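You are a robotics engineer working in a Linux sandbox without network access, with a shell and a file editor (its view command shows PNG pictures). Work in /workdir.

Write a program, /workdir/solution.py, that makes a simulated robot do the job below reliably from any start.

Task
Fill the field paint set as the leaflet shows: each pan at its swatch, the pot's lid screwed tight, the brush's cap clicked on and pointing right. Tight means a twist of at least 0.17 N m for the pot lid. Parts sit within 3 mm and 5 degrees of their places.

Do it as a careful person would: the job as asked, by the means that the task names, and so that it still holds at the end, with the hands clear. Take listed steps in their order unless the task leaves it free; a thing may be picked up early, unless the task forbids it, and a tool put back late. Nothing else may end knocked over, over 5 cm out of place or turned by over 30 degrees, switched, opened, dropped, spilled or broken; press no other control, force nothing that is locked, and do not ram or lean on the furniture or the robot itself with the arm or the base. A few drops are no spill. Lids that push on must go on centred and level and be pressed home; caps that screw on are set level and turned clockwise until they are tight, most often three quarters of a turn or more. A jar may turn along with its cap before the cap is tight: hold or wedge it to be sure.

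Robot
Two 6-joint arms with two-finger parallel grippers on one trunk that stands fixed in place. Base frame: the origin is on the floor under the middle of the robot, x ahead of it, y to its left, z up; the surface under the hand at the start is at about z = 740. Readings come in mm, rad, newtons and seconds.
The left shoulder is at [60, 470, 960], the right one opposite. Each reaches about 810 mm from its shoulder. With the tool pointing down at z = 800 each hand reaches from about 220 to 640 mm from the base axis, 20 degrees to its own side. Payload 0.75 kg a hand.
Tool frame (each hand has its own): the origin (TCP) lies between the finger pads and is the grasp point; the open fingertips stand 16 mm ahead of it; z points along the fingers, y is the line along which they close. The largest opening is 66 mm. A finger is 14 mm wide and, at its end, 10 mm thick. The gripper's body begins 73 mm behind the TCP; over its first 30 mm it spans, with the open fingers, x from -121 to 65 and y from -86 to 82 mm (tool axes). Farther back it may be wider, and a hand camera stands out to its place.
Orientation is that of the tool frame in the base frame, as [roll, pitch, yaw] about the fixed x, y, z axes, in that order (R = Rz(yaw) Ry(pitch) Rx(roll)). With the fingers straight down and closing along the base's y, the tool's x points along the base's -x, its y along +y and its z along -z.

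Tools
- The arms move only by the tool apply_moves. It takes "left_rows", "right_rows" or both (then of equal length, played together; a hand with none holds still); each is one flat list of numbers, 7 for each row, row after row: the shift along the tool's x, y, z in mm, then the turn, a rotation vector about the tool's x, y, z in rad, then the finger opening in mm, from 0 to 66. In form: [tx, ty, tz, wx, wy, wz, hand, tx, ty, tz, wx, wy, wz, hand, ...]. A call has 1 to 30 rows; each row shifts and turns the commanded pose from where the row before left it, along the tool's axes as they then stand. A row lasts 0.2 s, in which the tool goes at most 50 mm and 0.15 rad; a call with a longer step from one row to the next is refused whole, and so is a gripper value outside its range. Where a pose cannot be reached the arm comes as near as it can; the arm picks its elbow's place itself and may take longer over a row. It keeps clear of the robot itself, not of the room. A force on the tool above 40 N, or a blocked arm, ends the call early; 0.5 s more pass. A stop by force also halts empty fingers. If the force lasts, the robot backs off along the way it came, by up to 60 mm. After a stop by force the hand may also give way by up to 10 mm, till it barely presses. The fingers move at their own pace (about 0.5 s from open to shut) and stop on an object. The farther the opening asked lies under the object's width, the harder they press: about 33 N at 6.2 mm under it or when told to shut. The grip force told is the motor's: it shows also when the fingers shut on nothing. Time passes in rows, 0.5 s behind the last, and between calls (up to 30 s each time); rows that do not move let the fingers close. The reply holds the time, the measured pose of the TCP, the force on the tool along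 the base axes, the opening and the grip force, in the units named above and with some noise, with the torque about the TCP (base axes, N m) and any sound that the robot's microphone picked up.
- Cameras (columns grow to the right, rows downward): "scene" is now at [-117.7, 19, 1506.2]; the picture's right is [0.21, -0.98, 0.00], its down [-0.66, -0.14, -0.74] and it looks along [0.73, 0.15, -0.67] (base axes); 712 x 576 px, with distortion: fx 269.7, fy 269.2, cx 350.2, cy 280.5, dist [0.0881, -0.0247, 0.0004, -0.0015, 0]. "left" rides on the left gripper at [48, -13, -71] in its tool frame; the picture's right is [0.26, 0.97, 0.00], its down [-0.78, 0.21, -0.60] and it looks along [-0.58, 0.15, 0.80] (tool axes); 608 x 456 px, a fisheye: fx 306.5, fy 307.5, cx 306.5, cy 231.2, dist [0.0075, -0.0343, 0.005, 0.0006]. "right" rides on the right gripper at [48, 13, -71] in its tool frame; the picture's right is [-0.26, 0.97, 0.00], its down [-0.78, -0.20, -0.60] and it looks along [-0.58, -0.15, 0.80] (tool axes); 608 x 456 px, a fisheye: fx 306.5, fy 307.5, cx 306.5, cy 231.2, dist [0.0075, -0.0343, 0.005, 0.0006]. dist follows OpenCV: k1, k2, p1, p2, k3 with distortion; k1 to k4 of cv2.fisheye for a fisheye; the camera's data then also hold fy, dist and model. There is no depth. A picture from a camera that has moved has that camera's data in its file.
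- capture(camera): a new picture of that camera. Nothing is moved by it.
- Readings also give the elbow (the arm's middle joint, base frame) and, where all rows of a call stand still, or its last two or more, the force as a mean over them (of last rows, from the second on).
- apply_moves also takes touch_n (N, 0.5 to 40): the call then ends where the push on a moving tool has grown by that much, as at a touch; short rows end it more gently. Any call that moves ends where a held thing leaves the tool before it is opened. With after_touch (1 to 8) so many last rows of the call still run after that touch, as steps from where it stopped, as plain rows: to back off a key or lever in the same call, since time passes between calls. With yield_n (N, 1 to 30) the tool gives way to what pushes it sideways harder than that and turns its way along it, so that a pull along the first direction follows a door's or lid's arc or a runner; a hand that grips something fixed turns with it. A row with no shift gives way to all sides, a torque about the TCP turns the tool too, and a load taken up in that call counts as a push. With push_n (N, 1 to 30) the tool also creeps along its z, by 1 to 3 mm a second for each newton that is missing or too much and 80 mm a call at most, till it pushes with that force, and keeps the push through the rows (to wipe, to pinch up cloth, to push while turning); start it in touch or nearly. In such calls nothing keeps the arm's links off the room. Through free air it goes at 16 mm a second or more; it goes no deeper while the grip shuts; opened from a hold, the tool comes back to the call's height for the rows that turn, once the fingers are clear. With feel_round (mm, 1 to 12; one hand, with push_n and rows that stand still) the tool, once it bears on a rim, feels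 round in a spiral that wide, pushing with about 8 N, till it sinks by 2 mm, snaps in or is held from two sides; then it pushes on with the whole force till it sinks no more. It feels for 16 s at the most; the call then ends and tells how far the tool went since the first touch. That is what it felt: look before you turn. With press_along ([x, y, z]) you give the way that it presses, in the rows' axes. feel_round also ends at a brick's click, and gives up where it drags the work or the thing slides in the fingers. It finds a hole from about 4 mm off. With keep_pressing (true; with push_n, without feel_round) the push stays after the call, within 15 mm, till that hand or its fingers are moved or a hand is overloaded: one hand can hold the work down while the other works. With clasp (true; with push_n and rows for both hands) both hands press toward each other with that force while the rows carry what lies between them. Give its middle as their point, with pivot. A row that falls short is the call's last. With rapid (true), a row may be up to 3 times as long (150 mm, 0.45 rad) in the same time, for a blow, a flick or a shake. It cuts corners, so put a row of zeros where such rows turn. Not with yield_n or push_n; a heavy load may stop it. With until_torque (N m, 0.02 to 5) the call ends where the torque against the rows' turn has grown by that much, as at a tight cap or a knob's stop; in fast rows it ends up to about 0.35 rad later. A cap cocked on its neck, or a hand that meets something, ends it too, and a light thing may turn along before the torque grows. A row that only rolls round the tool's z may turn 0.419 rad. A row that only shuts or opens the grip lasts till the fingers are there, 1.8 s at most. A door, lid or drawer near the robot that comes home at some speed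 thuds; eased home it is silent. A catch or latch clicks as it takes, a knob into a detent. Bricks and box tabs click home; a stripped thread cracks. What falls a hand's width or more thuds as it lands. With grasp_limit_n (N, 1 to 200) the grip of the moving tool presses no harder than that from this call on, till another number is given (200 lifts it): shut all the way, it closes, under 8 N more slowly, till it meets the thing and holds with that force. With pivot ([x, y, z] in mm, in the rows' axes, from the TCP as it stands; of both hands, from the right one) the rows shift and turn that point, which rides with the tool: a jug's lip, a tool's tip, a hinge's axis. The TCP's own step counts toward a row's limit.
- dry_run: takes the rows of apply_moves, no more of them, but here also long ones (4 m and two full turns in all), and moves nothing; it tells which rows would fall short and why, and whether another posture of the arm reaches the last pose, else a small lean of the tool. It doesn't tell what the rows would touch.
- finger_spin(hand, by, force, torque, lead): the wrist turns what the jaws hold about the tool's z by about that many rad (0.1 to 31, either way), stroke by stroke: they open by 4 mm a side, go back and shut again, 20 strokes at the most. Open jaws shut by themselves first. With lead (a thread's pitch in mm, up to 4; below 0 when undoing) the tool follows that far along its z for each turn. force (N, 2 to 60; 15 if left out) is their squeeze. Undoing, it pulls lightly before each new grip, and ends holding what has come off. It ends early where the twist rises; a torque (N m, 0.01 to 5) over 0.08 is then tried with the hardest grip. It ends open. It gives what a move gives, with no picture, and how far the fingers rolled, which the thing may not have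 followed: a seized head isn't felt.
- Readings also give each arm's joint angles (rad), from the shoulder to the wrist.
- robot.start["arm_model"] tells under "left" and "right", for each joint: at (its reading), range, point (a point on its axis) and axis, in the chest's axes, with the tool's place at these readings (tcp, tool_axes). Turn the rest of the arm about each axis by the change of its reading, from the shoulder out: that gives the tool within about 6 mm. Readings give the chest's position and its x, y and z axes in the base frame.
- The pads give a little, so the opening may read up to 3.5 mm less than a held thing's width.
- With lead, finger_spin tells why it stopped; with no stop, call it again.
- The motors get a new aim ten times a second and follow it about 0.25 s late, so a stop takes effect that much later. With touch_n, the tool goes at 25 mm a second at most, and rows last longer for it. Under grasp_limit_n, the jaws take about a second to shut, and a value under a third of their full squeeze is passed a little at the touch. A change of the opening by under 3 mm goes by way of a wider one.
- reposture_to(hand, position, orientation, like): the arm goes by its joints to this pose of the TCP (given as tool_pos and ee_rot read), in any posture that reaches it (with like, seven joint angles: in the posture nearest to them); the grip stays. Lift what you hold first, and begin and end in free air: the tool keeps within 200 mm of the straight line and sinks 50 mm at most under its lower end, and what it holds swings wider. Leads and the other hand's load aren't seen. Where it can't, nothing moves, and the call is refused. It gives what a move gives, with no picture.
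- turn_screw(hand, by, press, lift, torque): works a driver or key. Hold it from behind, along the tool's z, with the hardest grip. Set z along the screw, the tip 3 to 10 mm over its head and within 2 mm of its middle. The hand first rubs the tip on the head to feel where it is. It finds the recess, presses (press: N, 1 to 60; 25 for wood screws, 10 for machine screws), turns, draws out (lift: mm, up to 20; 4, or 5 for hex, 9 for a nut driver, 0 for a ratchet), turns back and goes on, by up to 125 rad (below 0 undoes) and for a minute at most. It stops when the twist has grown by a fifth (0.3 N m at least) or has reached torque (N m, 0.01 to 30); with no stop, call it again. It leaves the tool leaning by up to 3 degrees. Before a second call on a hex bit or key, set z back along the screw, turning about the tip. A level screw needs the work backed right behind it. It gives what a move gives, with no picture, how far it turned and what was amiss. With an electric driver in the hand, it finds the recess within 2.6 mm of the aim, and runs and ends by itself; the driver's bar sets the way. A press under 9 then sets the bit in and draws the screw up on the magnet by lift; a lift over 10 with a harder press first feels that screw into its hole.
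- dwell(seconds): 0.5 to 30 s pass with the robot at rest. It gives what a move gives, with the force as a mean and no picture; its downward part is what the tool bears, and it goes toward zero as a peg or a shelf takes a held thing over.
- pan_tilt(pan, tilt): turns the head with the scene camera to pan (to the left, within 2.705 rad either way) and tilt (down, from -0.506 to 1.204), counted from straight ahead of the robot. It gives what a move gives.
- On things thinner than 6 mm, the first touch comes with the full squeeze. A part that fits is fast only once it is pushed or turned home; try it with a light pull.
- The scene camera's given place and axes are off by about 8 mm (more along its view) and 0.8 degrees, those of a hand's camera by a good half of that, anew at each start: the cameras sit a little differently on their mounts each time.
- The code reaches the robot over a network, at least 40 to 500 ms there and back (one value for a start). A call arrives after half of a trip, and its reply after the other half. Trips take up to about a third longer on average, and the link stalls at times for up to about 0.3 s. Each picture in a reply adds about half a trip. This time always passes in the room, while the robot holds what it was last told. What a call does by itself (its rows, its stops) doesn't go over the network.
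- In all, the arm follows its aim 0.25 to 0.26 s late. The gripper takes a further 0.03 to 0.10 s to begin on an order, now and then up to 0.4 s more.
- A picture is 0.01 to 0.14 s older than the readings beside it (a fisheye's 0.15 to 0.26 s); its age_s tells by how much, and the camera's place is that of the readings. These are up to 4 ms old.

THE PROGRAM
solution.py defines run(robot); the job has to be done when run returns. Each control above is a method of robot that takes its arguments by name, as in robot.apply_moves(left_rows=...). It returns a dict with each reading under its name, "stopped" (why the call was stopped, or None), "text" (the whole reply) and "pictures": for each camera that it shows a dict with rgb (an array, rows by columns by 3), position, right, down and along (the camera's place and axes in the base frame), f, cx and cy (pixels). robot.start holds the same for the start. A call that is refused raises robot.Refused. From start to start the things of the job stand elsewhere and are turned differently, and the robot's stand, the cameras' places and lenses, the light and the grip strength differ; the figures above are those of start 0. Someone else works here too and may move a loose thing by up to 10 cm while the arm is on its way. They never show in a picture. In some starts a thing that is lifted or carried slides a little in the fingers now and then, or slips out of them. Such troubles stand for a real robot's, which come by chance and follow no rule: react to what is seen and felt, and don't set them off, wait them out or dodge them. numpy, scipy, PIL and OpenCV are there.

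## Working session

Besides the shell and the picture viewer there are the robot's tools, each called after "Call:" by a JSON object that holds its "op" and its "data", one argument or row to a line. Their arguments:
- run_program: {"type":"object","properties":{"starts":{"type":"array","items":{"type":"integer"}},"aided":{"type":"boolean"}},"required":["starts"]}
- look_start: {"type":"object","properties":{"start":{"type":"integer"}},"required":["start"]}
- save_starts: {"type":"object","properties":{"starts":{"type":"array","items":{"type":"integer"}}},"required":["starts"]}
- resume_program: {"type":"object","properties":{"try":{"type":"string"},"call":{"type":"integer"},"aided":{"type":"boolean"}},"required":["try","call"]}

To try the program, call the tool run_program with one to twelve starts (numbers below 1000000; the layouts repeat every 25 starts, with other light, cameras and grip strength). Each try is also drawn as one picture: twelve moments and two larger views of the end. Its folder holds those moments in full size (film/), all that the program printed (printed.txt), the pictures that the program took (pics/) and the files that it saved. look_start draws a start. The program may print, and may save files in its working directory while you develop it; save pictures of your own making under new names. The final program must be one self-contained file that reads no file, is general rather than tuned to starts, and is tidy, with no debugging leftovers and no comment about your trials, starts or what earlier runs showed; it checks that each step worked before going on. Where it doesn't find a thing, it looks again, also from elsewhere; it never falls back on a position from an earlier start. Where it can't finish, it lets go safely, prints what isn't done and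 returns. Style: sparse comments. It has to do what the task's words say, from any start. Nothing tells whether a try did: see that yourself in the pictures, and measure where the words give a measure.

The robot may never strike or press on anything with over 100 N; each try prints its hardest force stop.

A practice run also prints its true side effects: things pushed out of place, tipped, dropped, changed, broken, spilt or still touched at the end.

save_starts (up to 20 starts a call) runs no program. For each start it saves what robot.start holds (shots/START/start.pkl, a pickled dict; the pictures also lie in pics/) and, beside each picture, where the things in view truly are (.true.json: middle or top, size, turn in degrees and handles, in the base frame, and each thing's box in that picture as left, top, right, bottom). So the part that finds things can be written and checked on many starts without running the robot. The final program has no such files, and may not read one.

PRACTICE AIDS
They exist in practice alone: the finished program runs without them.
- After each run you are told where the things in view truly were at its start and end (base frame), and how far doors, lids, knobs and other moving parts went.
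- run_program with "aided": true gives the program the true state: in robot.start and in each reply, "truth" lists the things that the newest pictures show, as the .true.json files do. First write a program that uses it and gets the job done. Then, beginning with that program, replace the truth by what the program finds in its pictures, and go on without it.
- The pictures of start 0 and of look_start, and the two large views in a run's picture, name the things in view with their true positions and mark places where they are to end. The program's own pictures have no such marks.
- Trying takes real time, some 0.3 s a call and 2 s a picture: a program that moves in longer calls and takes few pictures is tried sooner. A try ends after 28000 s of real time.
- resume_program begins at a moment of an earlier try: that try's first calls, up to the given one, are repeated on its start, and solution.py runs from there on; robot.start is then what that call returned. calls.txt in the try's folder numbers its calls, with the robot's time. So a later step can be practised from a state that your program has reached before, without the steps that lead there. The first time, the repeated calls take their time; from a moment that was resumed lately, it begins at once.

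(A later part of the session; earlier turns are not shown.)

```bash
cd /workdir/dev; cat src/d_base.py; ls /workdir/runs/039_start317/pics/*.png | head -30 | xargs -n1 basename | tr '\n' ' '
```

```text
# ---------------------------------------------------------------- the paint set's base

# Hues of the swatches from left to right; the base's x runs to the right, its z starts at its top.
HUES = {'yellow': 55, 'orange': 31, 'red': 2, 'pink': 328, 'purple': 268,
        'blue': 225, 'teal': 177, 'green': 108, 'brown': 18}
SWATCHES = np.array([((i - 4) * 23.0, 68.2, 0) for i in range(9)])
GROOVE_Y, GROOVE_END, GROOVE_WIDTH = -71.0, -20.2, 13.3
BASE_SIZE = np.array([226.0, 170.0, 18.0])
HOLLOWS = {f'{name} pan': (x, 34.0, 19.8, 30.8) for name, x in zip(HUES, SWATCHES[:, 0])}
HOLLOWS.update({'mixing plate': (-58.0, -28.0, 86.2, 49.3), 'eraser': (17.0, -28.0, 25.2, 37.2),
                'pot': (76.0, -28.0, 43.2, 43.2)})
DEPTH = 5.0
STRIP_EDGES = rectangle(0, 68.2, 0, 212, 24, DARKER, step=4)
OUTER_EDGES = rectangle(0, 0, 0, *BASE_SIZE[:2], BRIGHTER, step=5)
HOLLOW_EDGES = np.vstack([ring(x, y, 0, w / 2, BRIGHTER, 36)
                          if name == 'pot' else rectangle(x, y, 0, w, l, BRIGHTER, step=4)
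                          for name, (x, y, w, l) in HOLLOWS.items()]
                         + [rectangle(46.4, GROOVE_Y, 0, 133.2, GROOVE_WIDTH, BRIGHTER, step=5)])
HOLLOW_EDGES = HOLLOW_EDGES[HOLLOW_EDGES[:, 0] < 112]


def on_base(base, pose):
    return (np.abs(carry(inv(base), pose[:3, 3])[:2]) < BASE_SIZE[:2] / 2).all()


def in_groove(base, pose):
    x, y, _ = carry(inv(base), pose[:3, 3])
    return GROOVE_END < x < BASE_SIZE[0] / 2 + 10 and abs(y - GROOVE_Y) < GROOVE_WIDTH


def base_edges(eye):
    facing = (np.cross(OUTER_EDGES[:, 3:6], UP) * (eye - OUTER_EDGES[:, :3])).sum(1) > 0
    return np.vstack([STRIP_EDGES, HOLLOW_EDGES, OUTER_EDGES[~facing]])


def paint_masks(image):
    """For each paint, the pixels that may be of its colour."""
    hue, saturation, value = cv2.split(cv2.cvtColor(image / 255, cv2.COLOR_RGB2HSV))
    off = {name: np.abs(wrap(hue - centre, 360)) for name, centre in HUES.items()}
    bright = value / np.percentile(value, 75)
    masks = {name: (off[name] < 22) & (saturation > 0.3) & (bright > 0.25) for name in HUES}
    masks['yellow'] = (off['yellow'] < 11) & (saturation > 0.5) & (bright > 0.6)
    masks['orange'] = (off['orange'] < 14) & (saturation > 0.6) & (bright > 0.75)
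    masks['red'] = (off['red'] < 10) & (saturation > 0.6) & (bright > 0.55)
    masks['pink'] &= np.abs(wrap(hue - 322, 360)) < 24
    masks['brown'] = (off['brown'] < 13) & (saturation > 0.5) & (bright < 0.8) & (bright > 0.15)
    return masks


def blobs(mask, least):
    count, labels, stats, centres = cv2.connectedComponentsWithStats(mask.astype(np.uint8), connectivity=4)
    return ((centres[i], labels == i) for i in range(1, count) if stats[i, 4] >= least)


def swatch_rows(view):
    """Colours that stand in a row as the swatches do: the base's rough pose, their order and pixels."""
    marks = [(i, centre) for i, name in enumerate(list(HUES)[:8])
             for centre, _ in blobs(view.paints[name] & (view.free > 0), 14)]
    if len(marks) < 3:
        return []
    order, pixels = np.array([mark[0] for mark in marks]), np.array([mark[1] for mark in marks])
    places = view.on_level(pixels, BASE_Z)[:, :2]
    rows, best = [], []
    for a, b in zip(*np.nonzero(order[None] > order[:, None] + 1)):
        step = (places[b] - places[a]) / (order[b] - order[a])
        if 18 < norm(step) < 29:
            miss = norm(places - places[a] - np.outer(order - order[a], step), axis=1)
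            middle = places[a] + (4 - order[a]) * step
            pose = flat(*middle, BASE_Z, np.arctan2(step[1], step[0])) @ frame(-SWATCHES[4])
            rows.append((np.maximum(0, 5 - miss).sum(), miss < 4, pose))
    for _, member, pose in sorted(rows, key=lambda row: -row[0]):
        if member.sum() >= 3 and all(apart(pose, other[0]) > 20 for other in best):
            best.append((pose, order[member], pixels[member]))
    return best[:2]


def hidden(view, pose, filling, margin):
    return view.without([carry(pose @ thing.seat, thing.solid) for thing in filling], margin)


def base_from_swatches(view, rough, order, pixels, filling):
    """Fits the swatches, then the edges ever farther from them."""
    def misses(x):
        moved = rough @ frame(x[:3], turn(x[3:]))
        return np.r_[(view.project(carry(moved, SWATCHES[order])) - pixels).ravel(), x[:3] / 20, x[3:] / 0.03]

    x = least_squares(misses, np.zeros(6), loss='soft_l1').x
    pose = prior = rough @ frame(x[:3], turn(x[3:]))
    spread = (10, 10, 10, 0.04, 0.04, 0.05)
    free = hidden(view, pose, filling, 4)
    pose = Fit(view, lambda eye: STRIP_EDGES, prior, spread, (8, 5), free).pose
    for radius in (45, 60, 80, 110, 150):
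        def nearby(eye):
            edges = base_edges(eye)
            return edges[norm(edges[:, None, :3] - SWATCHES[order], axis=2).min(1) < radius]
        pose = Fit(view, nearby, prior, spread, (5, 3), free, pose).pose
    return pose


def swatches_agree(view, pose, free):
    pixels = view.project(carry(pose, SWATCHES[:8]))
    seen = sample(free, pixels, cv2.INTER_NEAREST) > 0
    hue = cv2.cvtColor(sample(view.image, pixels)[None] / 255, cv2.COLOR_RGB2HSV)[0, :, 0]
    right = np.abs(wrap(hue - list(HUES.values())[:8], 360)) < 25
    return right[seen].sum() >= 0.6 * seen.sum()


def filled_edges(view, pose, filling):
    """The base's edges that the things in it leave in view, and the marks on those things."""
    parts = [(base_edges(carry(inv(pose), view.eye)), filling)]
    parts += [(thing.marks + np.r_[thing.seat[:3, 3], np.zeros(6)], [other for other in filling if other.size[2] > 20])
              for thing in filling if len(thing.marks)]
    return np.vstack([edges[sample(hidden(view, pose, things, 2), view.project(carry(pose, edges[:, :3])),
                                   cv2.INTER_NEAREST) > 0]
                      for edges, things in parts])


def fit_base(view, guess, filling, span):
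    """The pose of the base, with these things in it, within span of a guess, or None."""
    edges = filled_edges(view, guess, filling)
    if len(edges) < 60:
        return None
    steps = np.linspace(-span, span, 13)
    moves = grid_of(x=steps, y=steps, yaw=steps[::2] / 200)
    move = moves[sweep(view, edges, guess, moves).argmax()]
    start = guess @ frame(move[:3], turn(move[3:]))
    edges = filled_edges(view, start, filling)
    if len(edges) < 60:
        return None
    fit = Fit(view, lambda eye: edges, start, (10, 10, 1, 0.004, 0.004, 0.05), (4, 4, 3, 2, 2))
    view.last_base = fit  #dev
    if fit.support > 60 and fit.share > 0.6 and swatches_agree(view, fit.pose, hidden(view, fit.pose, filling, 2)):
        return fit
    return None


def find_base(view, guess=None, filling=()):
    fit = None if guess is None else fit_base(view, guess, filling, 6.0)
    if fit is None or fit.share < 0.75:
        guesses = [guess] * (guess is not None) + [base_from_swatches(view, *row, filling) for row in swatch_rows(view)]
        fits = [fit_base(view, start, filling, 1.5) for start in guesses]
        fit = max(filter(None, fits + [fit]), key=lambda f: f.support, default=None)
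    return fit


def calibrate(arms, sightings):
    """Sets joint offsets and camera turns so that the base is seen level, at its height and at rest."""
    owner = np.array([arms.index(arm) for arm, _, _ in sightings])
    joints, seen = (np.array([sighting[i] for sighting in sightings]) for i in (1, 2))
    turned = [rotvec(arm.mount @ inv(arm.stated_mount)) for arm in arms]

    def misses(x):
        poses = np.empty_like(seen)
        for i, (arm, part) in enumerate(zip(arms, x.reshape(2, 9))):
            if (owner == i).any():
                mount = frame(rotation=turn(part[6:] - turned[i])) @ arm.mount
                poses[owner == i] = arm.chain.pose(joints[owner == i] + part[:6]) @ mount @ seen[owner == i]
        yaws = np.arctan2(poses[:, 1, 0], poses[:, 0, 0])
        prior = x.reshape(2, 9) / (0.015, 0.05, 0.05, 0.05, 0.05, 0.05, 0.007, 0.007, 0.007)
        return np.r_[poses[:, :2, 2].ravel() / 0.004, (poses[:, 2, 3] - BASE_Z) / 0.7,
                     np.diff(poses[:, :2, 3], axis=0).ravel(), wrap(np.diff(yaws)) / 0.005, prior.ravel()]

    x = np.ravel([np.r_[arm.offset, spin] for arm, spin in zip(arms, turned)])
    for loss in ('soft_l1', 'cauchy'):
        x = least_squares(misses, x, loss=loss, f_scale=2.0, x_scale=0.01, max_nfev=15).x
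    say('residual', np.abs(misses(x)).max())  #dev
    for arm, part, spin in zip(arms, x.reshape(2, 9), turned):
        arm.offset, arm.mount = part[:6], frame(rotation=turn(part[6:] - spin)) @ arm.mount
000_left.png 000_right.png 000_scene.png 004_left.png 006_left.png 009_left.png 011_left.png 014_left.png 016_left.png 020_right.png 023_right.png 025_right.png 028_right.png 030_right.png 034_left.png 037_left.png 039_left.png 042_left.png 046_right.png 048_right.png 053_left.png 055_left.png 061_left.png 070_left.png 072_left.png 078_left.png 080_left.png 091_left.png 093_left.png 096_left.png 
```

```bash
cd /workdir/dev; ls src; wc -l src/*.py; ls /workdir/runs | tail -30
```

```text
a_geometry.py
b_view.py
c_arm.py
d_base.py
e_things.py
f_scene.py
g_job.py
    94 src/a_geometry.py
   201 src/b_view.py
   280 src/c_arm.py
   170 src/d_base.py
   553 src/e_things.py
   190 src/f_scene.py
   712 src/g_job.py
  2200 total
035_start245
036_start245
037_start120
037_start123
037_start220
037_start245
038_start300
038_start301
038_start302
038_start303
038_start304
038_start305
038_start306
038_start307
038_start308
038_start319
038_start320
038_start323
039_start309
039_start310
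039_start311
039_start312
039_start313
039_start314
039_start315
039_start316
039_start317
039_start318
039_start321
039_start322
```

```bash
cd /workdir/dev; cat src/d_base.py
```

```text
# ---------------------------------------------------------------- the paint set's base

# Hues of the swatches from left to right; the base's x runs to the right, its z starts at its top.
HUES = {'yellow': 55, 'orange': 31, 'red': 2, 'pink': 328, 'purple': 268,
        'blue': 225, 'teal': 177, 'green': 108, 'brown': 18}
SWATCHES = np.array([((i - 4) * 23.0, 68.2, 0) for i in range(9)])
GROOVE_Y, GROOVE_END, GROOVE_WIDTH = -71.0, -20.2, 13.3
BASE_SIZE = np.array([226.0, 170.0, 18.0])
HOLLOWS = {f'{name} pan': (x, 34.0, 19.8, 30.8) for name, x in zip(HUES, SWATCHES[:, 0])}
HOLLOWS.update({'mixing plate': (-58.0, -28.0, 86.2, 49.3), 'eraser': (17.0, -28.0, 25.2, 37.2),
                'pot': (76.0, -28.0, 43.2, 43.2)})
DEPTH = 5.0
STRIP_EDGES = rectangle(0, 68.2, 0, 212, 24, DARKER, step=4)
OUTER_EDGES = rectangle(0, 0, 0, *BASE_SIZE[:2], BRIGHTER, step=5)
HOLLOW_EDGES = np.vstack([ring(x, y, 0, w / 2, BRIGHTER, 36)
                          if name == 'pot' else rectangle(x, y, 0, w, l, BRIGHTER, step=4)
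                          for name, (x, y, w, l) in HOLLOWS.items()]
                         + [rectangle(46.4, GROOVE_Y, 0, 133.2, GROOVE_WIDTH, BRIGHTER, step=5)])
HOLLOW_EDGES = HOLLOW_EDGES[HOLLOW_EDGES[:, 0] < 112]


def on_base(base, pose):
    return (np.abs(carry(inv(base), pose[:3, 3])[:2]) < BASE_SIZE[:2] / 2).all()


def in_groove(base, pose):
    x, y, _ = carry(inv(base), pose[:3, 3])
    return GROOVE_END < x < BASE_SIZE[0] / 2 + 10 and abs(y - GROOVE_Y) < GROOVE_WIDTH


def base_edges(eye):
    facing = (np.cross(OUTER_EDGES[:, 3:6], UP) * (eye - OUTER_EDGES[:, :3])).sum(1) > 0
    return np.vstack([STRIP_EDGES, HOLLOW_EDGES, OUTER_EDGES[~facing]])


def paint_masks(image):
    """For each paint, the pixels that may be of its colour."""
    hue, saturation, value = cv2.split(cv2.cvtColor(image / 255, cv2.COLOR_RGB2HSV))
    off = {name: np.abs(wrap(hue - centre, 360)) for name, centre in HUES.items()}
    bright = value / np.percentile(value, 75)
    masks = {name: (off[name] < 22) & (saturation > 0.3) & (bright > 0.25) for name in HUES}
    masks['yellow'] = (off['yellow'] < 11) & (saturation > 0.5) & (bright > 0.6)
    masks['orange'] = (off['orange'] < 14) & (saturation > 0.6) & (bright > 0.75)
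    masks['red'] = (off['red'] < 10) & (saturation > 0.6) & (bright > 0.55)
    masks['pink'] &= np.abs(wrap(hue - 322, 360)) < 24
    masks['brown'] = (off['brown'] < 13) & (saturation > 0.5) & (bright < 0.8) & (bright > 0.15)
    return masks


def blobs(mask, least):
    count, labels, stats, centres = cv2.connectedComponentsWithStats(mask.astype(np.uint8), connectivity=4)
    return ((centres[i], labels == i) for i in range(1, count) if stats[i, 4] >= least)


def swatch_rows(view):
    """Colours that stand in a row as the swatches do: the base's rough pose, their order and pixels."""
    marks = [(i, centre) for i, name in enumerate(list(HUES)[:8])
             for centre, _ in blobs(view.paints[name] & (view.free > 0), 14)]
    if len(marks) < 3:
        return []
    order, pixels = np.array([mark[0] for mark in marks]), np.array([mark[1] for mark in marks])
    places = view.on_level(pixels, BASE_Z)[:, :2]
    rows, best = [], []
    for a, b in zip(*np.nonzero(order[None] > order[:, None] + 1)):
        step = (places[b] - places[a]) / (order[b] - order[a])
        if 18 < norm(step) < 29:
            miss = norm(places - places[a] - np.outer(order - order[a], step), axis=1)
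            middle = places[a] + (4 - order[a]) * step
            pose = flat(*middle, BASE_Z, np.arctan2(step[1], step[0])) @ frame(-SWATCHES[4])
            rows.append((np.maximum(0, 5 - miss).sum(), miss < 4, pose))
    for _, member, pose in sorted(rows, key=lambda row: -row[0]):
        if member.sum() >= 3 and all(apart(pose, other[0]) > 20 for other in best):
            best.append((pose, order[member], pixels[member]))
    return best[:2]


def hidden(view, pose, filling, margin):
    return view.without([carry(pose @ thing.seat, thing.solid) for thing in filling], margin)


def base_from_swatches(view, rough, order, pixels, filling):
    """Fits the swatches, then the edges ever farther from them."""
    def misses(x):
        moved = rough @ frame(x[:3], turn(x[3:]))
        return np.r_[(view.project(carry(moved, SWATCHES[order])) - pixels).ravel(), x[:3] / 20, x[3:] / 0.03]

    x = least_squares(misses, np.zeros(6), loss='soft_l1').x
    pose = prior = rough @ frame(x[:3], turn(x[3:]))
    spread = (10, 10, 10, 0.04, 0.04, 0.05)
    free = hidden(view, pose, filling, 4)
    pose = Fit(view, lambda eye: STRIP_EDGES, prior, spread, (8, 5), free).pose
    for radius in (45, 60, 80, 110, 150):
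        def nearby(eye):
            edges = base_edges(eye)
            return edges[norm(edges[:, None, :3] - SWATCHES[order], axis=2).min(1) < radius]
        pose = Fit(view, nearby, prior, spread, (5, 3), free, pose).pose
    return pose


def swatches_agree(view, pose, free):
    pixels = view.project(carry(pose, SWATCHES[:8]))
    seen = sample(free, pixels, cv2.INTER_NEAREST) > 0
    hue = cv2.cvtColor(sample(view.image, pixels)[None] / 255, cv2.COLOR_RGB2HSV)[0, :, 0]
    right = np.abs(wrap(hue - list(HUES.values())[:8], 360)) < 25
    return right[seen].sum() >= 0.6 * seen.sum()


def filled_edges(view, pose, filling):
    """The base's edges that the things in it leave in view, and the marks on those things."""
    parts = [(base_edges(carry(inv(pose), view.eye)), filling)]
    parts += [(thing.marks + np.r_[thing.seat[:3, 3], np.zeros(6)], [other for other in filling if other.size[2] > 20])
              for thing in filling if len(thing.marks)]
    return np.vstack([edges[sample(hidden(view, pose, things, 2), view.project(carry(pose, edges[:, :3])),
                                   cv2.INTER_NEAREST) > 0]
                      for edges, things in parts])


def fit_base(view, guess, filling, span):
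    """The pose of the base, with these things in it, within span of a guess, or None."""
    edges = filled_edges(view, guess, filling)
    if len(edges) < 60:
        return None
    steps = np.linspace(-span, span, 13)
    moves = grid_of(x=steps, y=steps, yaw=steps[::2] / 200)
    move = moves[sweep(view, edges, guess, moves).argmax()]
    start = guess @ frame(move[:3], turn(move[3:]))
    edges = filled_edges(view, start, filling)
    if len(edges) < 60:
        return None
    fit = Fit(view, lambda eye: edges, start, (10, 10, 1, 0.004, 0.004, 0.05), (4, 4, 3, 2, 2))
    view.last_base = fit  #dev
    if fit.support > 60 and fit.share > 0.6 and swatches_agree(view, fit.pose, hidden(view, fit.pose, filling, 2)):
        return fit
    return None


def find_base(view, guess=None, filling=()):
    fit = None if guess is None else fit_base(view, guess, filling, 6.0)
    if fit is None or fit.share < 0.75:
        guesses = [guess] * (guess is not None) + [base_from_swatches(view, *row, filling) for row in swatch_rows(view)]
        fits = [fit_base(view, start, filling, 1.5) for start in guesses]
        fit = max(filter(None, fits + [fit]), key=lambda f: f.support, default=None)
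    return fit


def calibrate(arms, sightings):
    """Sets joint offsets and camera turns so that the base is seen level, at its height and at rest."""
    owner = np.array([arms.index(arm) for arm, _, _ in sightings])
    joints, seen = (np.array([sighting[i] for sighting in sightings]) for i in (1, 2))
    turned = [rotvec(arm.mount @ inv(arm.stated_mount)) for arm in arms]

    def misses(x):
        poses = np.empty_like(seen)
        for i, (arm, part) in enumerate(zip(arms, x.reshape(2, 9))):
            if (owner == i).any():
                mount = frame(rotation=turn(part[6:] - turned[i])) @ arm.mount
                poses[owner == i] = arm.chain.pose(joints[owner == i] + part[:6]) @ mount @ seen[owner == i]
        yaws = np.arctan2(poses[:, 1, 0], poses[:, 0, 0])
        prior = x.reshape(2, 9) / (0.015, 0.05, 0.05, 0.05, 0.05, 0.05, 0.007, 0.007, 0.007)
        return np.r_[poses[:, :2, 2].ravel() / 0.004, (poses[:, 2, 3] - BASE_Z) / 0.7,
                     np.diff(poses[:, :2, 3], axis=0).ravel(), wrap(np.diff(yaws)) / 0.005, prior.ravel()]

    x = np.ravel([np.r_[arm.offset, spin] for arm, spin in zip(arms, turned)])
    for loss in ('soft_l1', 'cauchy'):
        x = least_squares(misses, x, loss=loss, f_scale=2.0, x_scale=0.01, max_nfev=15).x
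    say('residual', np.abs(misses(x)).max())  #dev
    for arm, part, spin in zip(arms, x.reshape(2, 9), turned):
        arm.offset, arm.mount = part[:6], frame(rotation=turn(part[6:] - spin)) @ arm.mount
```

```bash
cd /workdir/dev; cat src/a_geometry.py src/b_view.py
```

```text
"""Fills the field paint set: pans, eraser, mixing plate, pot and lid, brush and cap.

Lengths are in mm and poses are 4x4 matrices in the robot's base frame. A hand's pose is that
of its fingertips, and a thing's pose is that of its middle.
"""
from functools import cached_property
from itertools import chain, product

import cv2
import numpy as np
from scipy.optimize import least_squares
from scipy.spatial.transform import Rotation

inv, norm = np.linalg.inv, np.linalg.norm
DEG = np.pi / 180
UP = np.array([0.0, 0.0, 1.0])
TABLE_Z, MAT_Z, BASE_Z = 740.0, 751.0, 769.0
FIELD = (190.0, 700.0), (-480.0, 520.0)


def say(*a): pass  #dev
def note(*a, **k): pass  #dev
class Trouble(Exception):
    """A step did not go as meant."""


# ---------------------------------------------------------------- geometry

def turn(vector):
    return Rotation.from_rotvec(vector).as_matrix()


def rotvec(matrix):
    return Rotation.from_matrix(matrix[..., :3, :3]).as_rotvec()


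def frame(position=(0, 0, 0), rotation=np.eye(3)):
    pose = np.eye(4)
    pose[:3, :3], pose[:3, 3] = rotation, position
    return pose


def flat(x, y, z, yaw=0.0):
    return frame((x, y, z), turn(UP * yaw))


def shifted(pose, shift):
    return frame(pose[:3, 3] + shift, pose[:3, :3])


def raised(pose, height):
    return shifted(pose, UP * height)


def carry(pose, points):
    return np.asarray(points, float) @ pose[:3, :3].T + pose[:3, 3]


def yaw_of(pose):
    return np.arctan2(pose[1, 0] - pose[0, 1], pose[0, 0] + pose[1, 1])


def tilt_of(pose):
    return np.arccos(np.clip(pose[2, 2], -1, 1))


def slant(hands):
    """How far fingers point from straight down."""
    return np.arccos(np.clip(-hands[..., 2, 2], -1, 1))


def wrap(angle, period=2 * np.pi):
    return (angle + period / 2) % period - period / 2


def unit(vector):
    return vector / (norm(vector, axis=-1, keepdims=True) + 1e-12)


def apart(a, b):
    return norm(a[:2, 3] - b[:2, 3])


def alike(a, b, distance, angle):
    return norm(a[:3, 3] - b[:3, 3]) < distance and norm(rotvec(inv(a) @ b)) < angle


def pointing(heading, lean=0.0, roll=0.0):
    """Fingers down with the camera looking toward heading; a lean swings the tips that way."""
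    return Rotation.from_euler('xyz', [roll, -lean, heading]).as_matrix() @ np.diag([-1.0, 1, -1])


def corners(size):
    return np.array(list(product((-0.5, 0.5), repeat=3))) * size


# ---------------------------------------------------------------- pictures and edge fitting

ANY, BRIGHTER, DARKER = np.zeros(3), np.full(3, 1 / 3), np.full(3, -1 / 3)


class View:
    """A hand camera's fisheye picture with the camera's pose."""

    def __init__(self, picture, pose):
        self.image = picture['rgb'].astype(np.float32)
        self.focal = np.array([picture['f'], picture['fy']])
        self.centre = np.array([picture['cx'], picture['cy']])
        self.dist = np.r_[picture['dist'][::-1], 1]
        self.pose = pose
        lit = np.zeros(self.image.shape[:2], np.uint8)
        cv2.fillConvexPoly(lit, cv2.convexHull(cv2.findNonZero((self.image.max(2) > 25).astype(np.uint8))), 1)
        self.free = self.lit = cv2.erode(lit, np.ones((9, 9)), borderValue=0)

    @property
    def eye(self):
        return self.pose[:3, 3]

    @cached_property
    def brightness(self):
        return np.percentile(self.image.max(2)[self.free > 0], 80) / 255

    @cached_property
    def paints(self):
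        return paint_masks(self.image)

    def project(self, points):
        local = (np.asarray(points, float) - self.eye) @ self.pose[:3, :3]
        radius = np.hypot(local[..., 0], local[..., 1]) + 1e-9
        angle = np.minimum(np.arctan2(radius, local[..., 2]), 1.5)
        scale = angle * np.polyval(self.dist, angle ** 2) / radius
        return local[..., :2] * scale[..., None] * self.focal + self.centre

    def rays(self, pixels):
        plane = (np.asarray(pixels, float) - self.centre) / self.focal
        angle = radius = norm(plane, axis=-1, keepdims=True)
        for _ in range(8):
            angle = radius / np.polyval(self.dist, angle ** 2)
        return np.concatenate([unit(plane) * np.sin(angle), np.cos(angle)], -1) @ self.pose[:3, :3].T

    def on_level(self, pixels, z):
        rays = self.rays(pixels)
        return self.eye + rays * (z - self.eye[2]) / np.minimum(rays[..., 2:], -0.02)

    def covers(self, points):
        """Whether points lie in the working field and are seen from near and from above."""
        points = np.atleast_2d(points)
        back = self.eye - points
        within = np.all([(points[..., i] > low) & (points[..., i] < high) for i, (low, high) in enumerate(FIELD)], 0)
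        return (within & (norm(back, axis=-1) < 310) & (unit(back)[..., 2] > 0.5)
                & (sample(self.lit, self.project(points), cv2.INTER_NEAREST) > 0))

    def shows(self, points):
        """Whether a thing at each of these points would be in clear view."""
        around = points[:, None] + ring(0, 0, 0, 32, count=8)[:, :3]
        return (self.covers(points) & (norm(points - self.eye, axis=1) < 280)
                & (sample(self.free, self.project(around), cv2.INTER_NEAREST) > 0).all(1))

    def without(self, solids, margin=2):
        """The mask of free pixels less the outlines of these convex solids."""
        free = self.free.copy()
        for points in solids:
            between = (points[:, None] + points[None]).reshape(-1, 3) / 2
            hull = cv2.convexHull(self.project(between).round().astype(np.int32))
            cv2.fillConvexPoly(free, hull, 0)
            cv2.polylines(free, [hull], True, 0, 2 * margin + 1)
        return free


def sample(image, pixels, mode=cv2.INTER_LINEAR):
    grid = np.asarray(pixels, np.float32)
    values = cv2.remap(image, grid.reshape(len(grid), -1, 2), None, mode)
    return values.reshape(grid.shape[:-1] + image.shape[2:])


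def line(a, b, change=ANY, step=3.0, trim=1.5):
    """Edge points: place, direction, and the change of colour from the edge's left to its right."""
    a, b = np.array(a, float), np.array(b, float)
    length, way = norm(b - a), unit(b - a)
    along = np.linspace(trim, length - trim, max(2, round(length / step)))
    return np.c_[a + along[:, None] * way, np.tile(np.r_[way, change], (len(along), 1))]


def rectangle(x, y, z, width, length, change=ANY, step=3.0, trim=1.5):
    ends = [(x + a * width / 2, y + b * length / 2, z) for a, b in ((-1, -1), (1, -1), (1, 1), (-1, 1))]
    return np.vstack([line(ends[i - 1], ends[i], change, step, trim) for i in range(4)])


def ring(x, y, z, radius, change=ANY, count=48):
    angle = np.arange(count) * 2 * np.pi / count
    cos, sin, zero = np.cos(angle), np.sin(angle), np.zeros(count)
    return np.c_[x + radius * cos, y + radius * sin, z + zero, -sin, cos, zero, np.tile(change, (count, 1))]


def outline(points, eye, rounding=0.0, change=ANY, step=2.0):
    """Edge points round a convex solid as seen from eye, with the solid on their left."""
    rays = points - eye
    ahead = unit(rays.mean(0))
    across = unit(np.cross(ahead, (0.6, 0.8, 0.01)))
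    plane = rays @ np.c_[across, np.cross(across, ahead)] / (rays @ ahead)[:, None]
    ends = points[cv2.convexHull(plane.astype(np.float32), returnPoints=False)[:, 0]]
    sides = np.roll(ends, -1, 0) - ends
    starts = np.r_[0, np.cumsum(norm(sides, axis=1))]
    along = np.arange(step / 2, starts[-1], step)
    side = np.searchsorted(starts, along) - 1
    way = unit(sides[side])
    place = ends[side] + way * (along - starts[side])[:, None]
    return np.c_[place + rounding * unit(np.cross(way, eye - place)), way, np.tile(change, (len(way), 1))]


def drum(*levels, axis=2):
    """Points of a round solid with these (height, radius) pairs."""
    return np.roll(np.vstack([ring(0, 0, z, radius, count=36)[:, :3] for z, radius in levels]), axis - 2, 1)


def edge_pixels(view, edges, pose):
    pixels = view.project(carry(pose, edges[:, :3]))
    along = unit(view.project(carry(pose, edges[:, :3] + edges[:, 3:6])) - pixels)
    return pixels, along, along[:, ::-1] * [-1, 1]


def response(steps, change):
    signed = (steps * change).sum(-1)
    return np.where(change.any(-1), signed, norm(steps, axis=-1) / np.sqrt(3))


def find_edges(view, edges, pose, reach):
    """Where the picture shows each edge point, looking up to reach pixels across it."""
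    pixels, along, across = edge_pixels(view, edges, pose)
    offsets = np.arange(-reach - 1.25, reach + 1.3, 0.5)
    grid = pixels[:, None] + across[:, None] * offsets[:, None]
    profile = sum(sample(view.image, grid + along[:, None] * side) for side in (-1.5, 0, 1.5)) / 3
    steps = response(profile[:, 3:] - profile[:, :-3], edges[:, None, 6:])
    offsets = offsets[1:-4] + 0.75
    before, here, after = steps[:, :-2], steps[:, 1:-1], steps[:, 2:]
    peaks = here * ((here >= before) & (here > after))
    best = (np.minimum(peaks, 30 + peaks / 4) * np.exp(-(offsets / (reach + 1)) ** 2)).argmax(1)
    pick = np.arange(len(edges)), best
    bend = np.minimum(before[pick] - 2 * here[pick] + after[pick], -1e-6)
    offset = offsets[best] + 0.25 * np.clip((before[pick] - after[pick]) / bend, -1, 1)
    return pixels + across * offset[:, None], across, peaks[pick]


def pose_jacobian(view, points, pose):
    """Pixels moved for a shift along, and a turn about, each of the pose's own axes."""
    pixels = view.project(carry(pose, points))
    moves = [np.tile(axis, (len(points), 1)) for axis in np.eye(3)] + [np.cross(axis, points) for axis in np.eye(3)]
    return np.stack([(view.project(carry(pose, points + move * 1e-3)) - pixels) * 1e3 for move in moves], -1)


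class Fit:
    """The pose at which a model's edges lie best on a picture, held to a prior by spread."""

    def __init__(self, view, model, prior, spread, reaches, free=None, start=None, faint=4.0):
        free = view.free if free is None else free
        stiffness = np.diag(0.7 / np.square(spread))
        self.pose = prior if start is None else start
        self.seen = self.share = self.support = self.quality = 0.0
        for reach in reaches:
            edges = model(carry(inv(self.pose), view.eye))
            seen = sample(free, view.project(carry(self.pose, edges[:, :3])), cv2.INTER_NEAREST) > 0
            edges = edges[seen]
            if len(edges) < 6:
                return
            found, across, strength = find_edges(view, edges, self.pose, reach)
            trust = np.clip(strength / faint - 0.7, 0, 1)
            slope = np.einsum('ni,nij->nj', across, pose_jacobian(view, edges[:, :3], self.pose))
            for scale in (reach / 2, reach / 3, reach / 5, reach / 6):
                miss = ((found - view.project(carry(self.pose, edges[:, :3]))) * across).sum(1)
                weight = trust / (1 + (miss / (scale + 0.2)) ** 2)
                back = inv(self.pose) @ prior
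                normal = slope.T @ (slope * weight[:, None]) + stiffness
                step = np.linalg.solve(normal, slope.T @ (weight * miss) + stiffness @ np.r_[back[:3, 3], rotvec(back)])
                self.pose = self.pose @ frame(step[:3], turn(step[3:]))
        good = (np.abs(miss) < 0.9) & (strength > faint)
        self.seen, self.share, self.support = seen.mean(), good.mean(), good.sum()
        self.quality = np.mean(trust / (1 + (miss / 0.7) ** 2))
        self.edges, self.good, self.miss, self.found = edges, good, miss, found  #dev


def sweep(view, edges, pose, moves, free=None, blur=1.5, cap=12.0):
    """Scores small moves of a pose (rows of shift and turn) by the picture's slopes on the edges."""
    free = view.free if free is None else free
    smooth = cv2.GaussianBlur(view.image, (0, 0), blur)
    slopes = [cv2.Sobel(smooth, -1, *order, scale=blur / 4) * free[..., None] for order in ((1, 0), (0, 1))]
    pixels, _, across = edge_pixels(view, edges, pose)
    grid = pixels[:, None] + np.einsum('nij,mj->nmi', pose_jacobian(view, edges[:, :3], pose), moves)
    steps = sum(sample(slopes[i], grid) * across[:, i, None, None] for i in (0, 1))
    return np.clip(response(steps, edges[:, None, 6:]), 0, cap).mean(0)


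def grid_of(**spans):
    """All moves made of the given values of x, y, z and yaw."""
    axes = [spans.get(name, [0]) for name in ('x', 'y', 'z', 'roll', 'pitch', 'yaw')]
    return np.stack(np.meshgrid(*axes), -1).reshape(-1, 6).astype(float)
```

```bash
cd /workdir/dev; sed -n 1,300p src/e_things.py
```

```text
# ---------------------------------------------------------------- the loose things

PIXEL = 1.5
SKEWS = (-26 * DEG, -13 * DEG, 13 * DEG, 26 * DEG)
WAYS = np.array([(-1.0, 1), (-1, -1), (1, 1), (1, -1)])


def level_picture(view, z):
    """The picture as a plan at height z: its logarithm, where it is free, and each pixel's place."""
    spans = [np.arange(max(low, at - 240), min(high, at + 240), PIXEL) for (low, high), at in zip(FIELD, view.eye)]
    places = np.stack(np.meshgrid(*spans, [z]), -1)[:, :, 0]
    if min(places.shape[:2]) < 80:
        return None
    pixels = view.project(places)
    free = view.covers(places) & (sample(view.free, pixels, cv2.INTER_NEAREST) > 0)
    return (np.log(sample(view.image, pixels) + 8), free, places) if free.sum() > 1000 else None


def ridges(plan):
    return np.minimum(cv2.morphologyEx(plan[..., 2], cv2.MORPH_TOPHAT, np.ones((5, 5))), 0.2)


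def colours_at(view, pose, **spans):
    """Hue, saturation and value of the picture on a grid of a thing's points."""
    colours = sample(view.image, view.project(carry(pose, grid_of(**spans)[:, :3])))
    return cv2.cvtColor(colours[None] / 255, cv2.COLOR_RGB2HSV)[0].T


def oblongs(view, mask, size):
    """Level poses for the mask's blobs that are about as large as the top of a box."""
    for _, blob in blobs(mask & (view.free > 0), 25):
        border = max(cv2.findContours(blob.astype(np.uint8), cv2.RETR_EXTERNAL, cv2.CHAIN_APPROX_NONE)[0], key=len)
        points = view.on_level(border[:, 0], MAT_Z + size[2])[:, :2].astype(np.float32)
        centre, sides, angle = cv2.minAreaRect(points)
        shares = np.sort(sides) / size[:2]
        if 0.6 < shares.min() and shares.max() < 1.27 and cv2.contourArea(points) > 0.65 * np.prod(sides):
            yield flat(*centre, MAT_Z + size[2] / 2, (angle + 90 * (sides[0] > sides[1])) * DEG)


class Thing:
    """A part of the set, with its looks, the ways to hold it and its place in the base.

    period is the turn about z that leaves it the same, or 0 if any does; bite is how far above
    its bottom the fingertips end; headings are those from which the jaws can take it.
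    """
    period = likeness = np.pi
    faint, least, clarity, flat_top, bite, rise, let_go = 4.0, 0.72, 0.7, True, 8.5, 3.3, 6.0
    floors, tilts = (MAT_Z, TABLE_Z, BASE_Z - DEPTH, BASE_Z), [(0, 0)]
    headings, leans = np.arange(4) * np.pi / 2, np.array([-16, -8, 0, 8, 16, 24, 31, 38, 45]) * DEG
    skews, marks, fastening, give = (), (), None, 4.5
    leeway = 0.7, 0.7, 0.7, 0.015, 0.015, 0.03

    def __init__(self):
        self.pose = self.held = self.last_seen = self.trouble = None
        self.placed, self.fast, self.seen_from, self.share, self.turned = False, False, np.inf, 1.0, np.eye(4)
        self.misses = {'left': 0, 'right': 0}
        if self.name in HOLLOWS:
            self.seat = flat(*HOLLOWS[self.name][:2], self.size[2] / 2 - DEPTH)
            self.room = np.array(HOLLOWS[self.name][2:])

    @property
    def done(self):
        return self.placed and (self.fast or not self.fastening)

    @property
    def solid(self):
        return corners(self.size)

    @cached_property
    def hull(self):
        """Points all over its bounding box."""
        spans = zip('xyz', self.solid.min(0), self.solid.max(0))
        return grid_of(**{axis: np.linspace(low, high, 2 + int((high - low) / 20)) for axis, low, high in spans})[:, :3]

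    @property
    def box(self):
        low, high = self.solid.min(0), self.solid.max(0)
        return self.pose @ frame((low + high) / 2), high - low, not self.period

    @property
    def turns(self):
        return np.array([flat(0, 0, 0, yaw) for yaw in np.arange(0, 6.2, self.period or np.pi / 8)])

    def grips(self):
        """Hand poses in the thing's frame; those askew are for what lies far off."""
        angles = list(product(self.headings, self.leans))
        angles += [(heading + skew, lean)
                   for heading, skew, lean in product(self.headings, self.skews, self.leans[-3:])]
        return np.array([flat(0, 0, 0, heading) @ self.grip(lean) for heading, lean in angles])

    def grip(self, lean):
        return frame((3 * np.tan(lean), 0, self.bite - self.size[2] / 2 + 7 * abs(np.sin(lean))), pointing(0, lean))

    def widths(self, grips):
        return np.where(np.abs(grips[..., 0, 1]) > 0.7, *self.size[:2])

    def spans(self, grips):
        return self.widths(grips) + 25 * self.skew(grips)

    def skew(self, grips):
        return np.abs(grips[..., :2, 1]).min(-1) * bool(self.skews)

    def squared(self, held):
        """Its pose in the hand once the jaws have centred it and turned it to face them."""
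        if not self.period:
            held = held @ flat(0, 0, 0, np.arctan2(-held[1, 0], held[1, 1]))
        jaw = held[1, :3]
        face = np.sign(jaw) * (np.abs(jaw) == np.abs(jaw).max())
        return frame(held[:3, 3] * (1, 0, 1), held[:3, :3] @ turn(np.cross(face, jaw)))

    def update(self, fit, view):
        """Takes a new pose, turned as much like the old one as the thing's shape allows."""
        pose, self.share = fit.pose, fit.share
        if self.pose is not None:
            back = yaw_of(inv(pose) @ self.pose)
            pose = pose @ flat(0, 0, 0, back - wrap(back, self.likeness) if self.period else back)
        self.pose, self.last_seen, self.seen_from = pose, pose[:3, 3], norm(view.eye - pose[:3, 3])

    def lose(self):
        self.pose, self.held, self.placed, self.fast, self.seen_from = None, None, False, False, np.inf

    def corner(self, way):
        return np.r_[(way if self.period else unit(way)) * self.size[:2] / 2, -self.size[2] / 2]

    def tipped(self, way, inset, depth):
        """Its pose in the base, tipped so that a bottom corner leads into the hollow, inset from the walls."""
        lead = self.corner(way)[:2] * 2 / self.size[:2]
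        slope = lead * self.rise / self.size[:2]
        rotation = turn((-slope[1], slope[0], 0))
        place = np.r_[self.seat[:2, 3] + lead * (self.room / 2 - inset), -depth]
        return frame(place - rotation @ self.corner(way), rotation)

    def ways(self, scene):
        return WAYS

    def arrival(self, way):
        return self.tipped(way, 0.5, 3.5)

    def waiting(self, way):
        """Its pose in the base while the hand's camera looks for the base."""
        return raised(self.arrival(way), 24)

    def stations(self, way):
        return [self.arrival(way)]

    def outcomes(self):
        """The poses it may have come to rest in, counted from its place: in it, on top, or with one side on the rim."""
        yield np.eye(4)
        yield from (frame((*2 * way, DEPTH)) for way in WAYS)
        for way in np.vstack([np.eye(3)[:2], -np.eye(3)[:2]]):
            length = self.size @ abs(way)
            low = -way * length / 2 - UP * self.size[2] / 2
            rotation = turn(np.cross(way, UP) * np.arcsin(DEPTH / (length - 1.5)))
            yield frame(low + 2 * way - rotation @ low, rotation)

    def fits_in(self, off):
        """Whether a pose, counted from its place, is near enough."""
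        rise = np.ptp(carry(off, corners(self.size * (1, 1, 0)))[:, 2])
        return norm(off[:3, 3]) < 2.5 and rise < 2.7

    def fit_in_hand(self, view, held):
        """Its fit at a pose in the hand, or nearby if it has plainly slid between the pads."""
        best = still = self.fit(view, view.hand @ held, (0.15, 0.15, 0.15, 0.004, 0.004, 0.004), (9, 6, 4, 3, 2, 2))
        jaw = np.abs(held[1, :3])
        for slide in ((0, 0, 0), (4, 0, 0), (-4, 0, 0), (0, 0, 4), (0, 0, -4), (4, 0, 6), (-4, 0, 6)):
            if best.share > 0.82:
                break
            fit = self.fit(view, view.hand @ shifted(held, slide), np.r_[2 - 1.5 * jaw, 0.02 + 0.06 * jaw],
                           (10, 7, 4, 3, 2, 2))
            best = max(best, fit, key=lambda f: f.quality + 0.12 * (f is still))
        return best

    def meets(self, scene):
        """The things that the hand may come close to as this one goes in."""
        return [self]

    def awkwardness(self, grips):
        return (np.maximum(0, slant(grips) - 0.35) / 0.12) ** 2 + (self.skew(grips) / 0.07) ** 2

    def fit(self, view, guess, spread, reaches):
        paint_in_hand = isinstance(self, Pan) and self.held is not None
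        return Fit(view, self.edges, guess, spread, reaches, view.lit if paint_in_hand else None, faint=self.faint)

    def looks_right(self, view, pose):
        return True

    def guesses(self, view, base):
        """Where a plan of the picture is most like the thing's pattern."""
        level = level_picture(view, MAT_Z + self.size[2] - 2)
        if level is None:
            return
        plan, free, places = level
        feature = self.feature(plan).astype(np.float32)
        weight = cv2.blur(free.astype(np.float32), (41, 41)) + 1e-6
        feature = cv2.GaussianBlur(np.where(free, feature, cv2.blur(feature * free, (41, 41)) / weight), (0, 0), 1)
        half = int(norm(self.size[:2]) / 2 / PIXEL) + 7
        x, y = np.meshgrid(*[np.arange(-half, half + 1) * PIXEL] * 2)
        yaws = np.arange(0, np.pi if self.period else 0.01, 5 / self.size.max())
        patterns = [self.pattern(x * np.cos(yaw) + y * np.sin(yaw), y * np.cos(yaw) - x * np.sin(yaw)) for yaw in yaws]
        scores = np.array([cv2.filter2D(feature, -1, pattern.astype(np.float32)) for pattern in patterns])
        best = scores.max(0) * free
        least = 0.5 * best.max()
        for _ in range(4):
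            row, column = np.unravel_index(best.argmax(), best.shape)
            guess = flat(*places[row, column, :2], MAT_Z + self.size[2] / 2, yaws[scores[:, row, column].argmax()])
            if best[row, column] > least and self.looks_right(view, guess):
                yield from [guess, guess @ flat(0, 0, 0, np.pi)][:1 + (self.period > np.pi)]
            cv2.circle(best, (int(column), int(row)), 12, 0, -1)

    def settle(self, view, guess, base, likely):
        """The best fit near a guess: level, preferably on the floor nearest a likely height, or else aslant."""
        top = np.array([0, 0, self.size[2] / 2 * self.flat_top])
        pixel = view.project(carry(guess, top))

        def resting(floor, tilt=(0, 0)):
            rotation = turn(UP * yaw_of(guess)) @ turn((*tilt, 0))
            return frame(view.on_level(pixel, floor + self.size[2] / 2 + top[2]) - rotation @ top, rotation)

        floors = [floor for floor in self.floors if (floor > MAT_Z + 10) == on_base(base, resting(floor))] or [MAT_Z]
        floors.sort(key=lambda floor: abs(floor - likely))
        fits = [self.fit(view, resting(floor), (5, 5, 1.2, 0.008, 0.008, 0.15), (7, 5, 3, 2, 2)) for floor in floors]
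        vague = (norm(view.eye - guess[:3, 3]) / 450) ** 2
        level = max(fits, key=lambda fit: fit.quality + vague * (fit is fits[0]))
        if not 0.25 < level.quality < 0.85:
            return level
        fits = [self.fit(view, resting(np.mean(floors[:2]) + 2, tilt), (5, 5, 4, 0.1, 0.1, 0.15), (8, 5, 4, 3, 2, 2))
                for tilt in self.tilts]
        favour = max(0.12, vague * self.accepts(view, level))
        return max([level] + fits, key=lambda fit: fit.quality + favour * (fit is level))

    def accepts(self, view, fit):
        place = fit.pose[:3, 3]
        return (fit.share > self.least and fit.share * fit.seen > self.least - 0.1
                and TABLE_Z - 5 < place[2] < BASE_Z + 50
                and view.covers(place) and self.looks_right(view, fit.pose))

    def find(self, view, base):
        """The fit of the thing wherever this picture shows it, or None."""
        fits = [self.settle(view, guess, base, self.floors[0]) for guess in self.guesses(view, base)]
        return max((fit for fit in fits if self.accepts(view, fit)),
                   key=lambda fit: fit.quality * fit.seen, default=None)


def contrast(inside, around):
    """A pattern that sums to the difference between two regions."""
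    around = around & ~inside
    return inside / inside.sum() - around / around.sum()


class Pan(Thing):
    size = np.array([19.0, 30.0, 13.0])
    faint, clarity, skews = 12.0, 0.87, SKEWS

    def __init__(self, colour):
        self.name, self.colour = f'{colour} pan', colour
        lack = 1.1 - cv2.cvtColor(np.float32([[(HUES[colour], 0.85, 0.85)]]), cv2.COLOR_HSV2RGB)[0, 0]
        self.marks = rectangle(0, 0, 6.5, 17.05, 28.05, lack / lack.sum(), step=1.5)
        super().__init__()

    def ways(self, scene):
        """Toward a filled neighbour, so that the raised side hangs over an empty slot."""
        after = scene.pans[scene.pans.index(self) + 1:][:1]
        return WAYS[2:] if after and after[0].placed else WAYS[:2]

    def awkwardness(self, grips):
        return super().awkwardness(grips) + 4 * (self.widths(grips) < 25)

    def edges(self, eye):
        return self.marks

    def fit_in_hand(self, view, held):
        """Blur makes the paint look smaller and so farther off: the distance counts only after a plain slide."""
        fit = super().fit_in_hand(view, held)
        ray, back = unit(fit.pose[:3, 3] - view.eye), (view.hand @ held - fit.pose)[:3, 3]
        if norm(np.cross(ray, back)) < 2.2:
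            fit.pose = shifted(fit.pose, ray * (back @ ray))
        return fit

    def guesses(self, view, base):
        for guess in oblongs(view, view.paints[self.colour], self.size):
            below = view.on_level(view.project(carry(guess, (0, 0, 6.5))), BASE_Z)
            if norm(carry(base, SWATCHES) - below, axis=1).min() > 7:
                yield guess


class Eraser(Thing):
    name, size = 'eraser', np.array([24.0, 35.8, 14.0])
    clarity, skews, rise = 0.63, SKEWS, 4.0
    tilts = [(0.42, 0), (-0.42, 0), (0, 0.42), (0, -0.42)]

    def edges(self, eye):
        top = rectangle(0, 0, 6.1, *(self.size[:2] - 0.2), DARKER, step=2, trim=2.5)
        near = (np.cross(top[:, 3:6], UP) * unit(eye - top[:, :3])).sum(1) > 0.08
        return np.vstack([outline(corners(self.size - 4), eye, 2), top[near]])

    def guesses(self, view, base):
        """Grey patches that are smooth within an edge."""
        smooth = np.log(cv2.GaussianBlur(view.image, (0, 0), 1.0) + 8)
```

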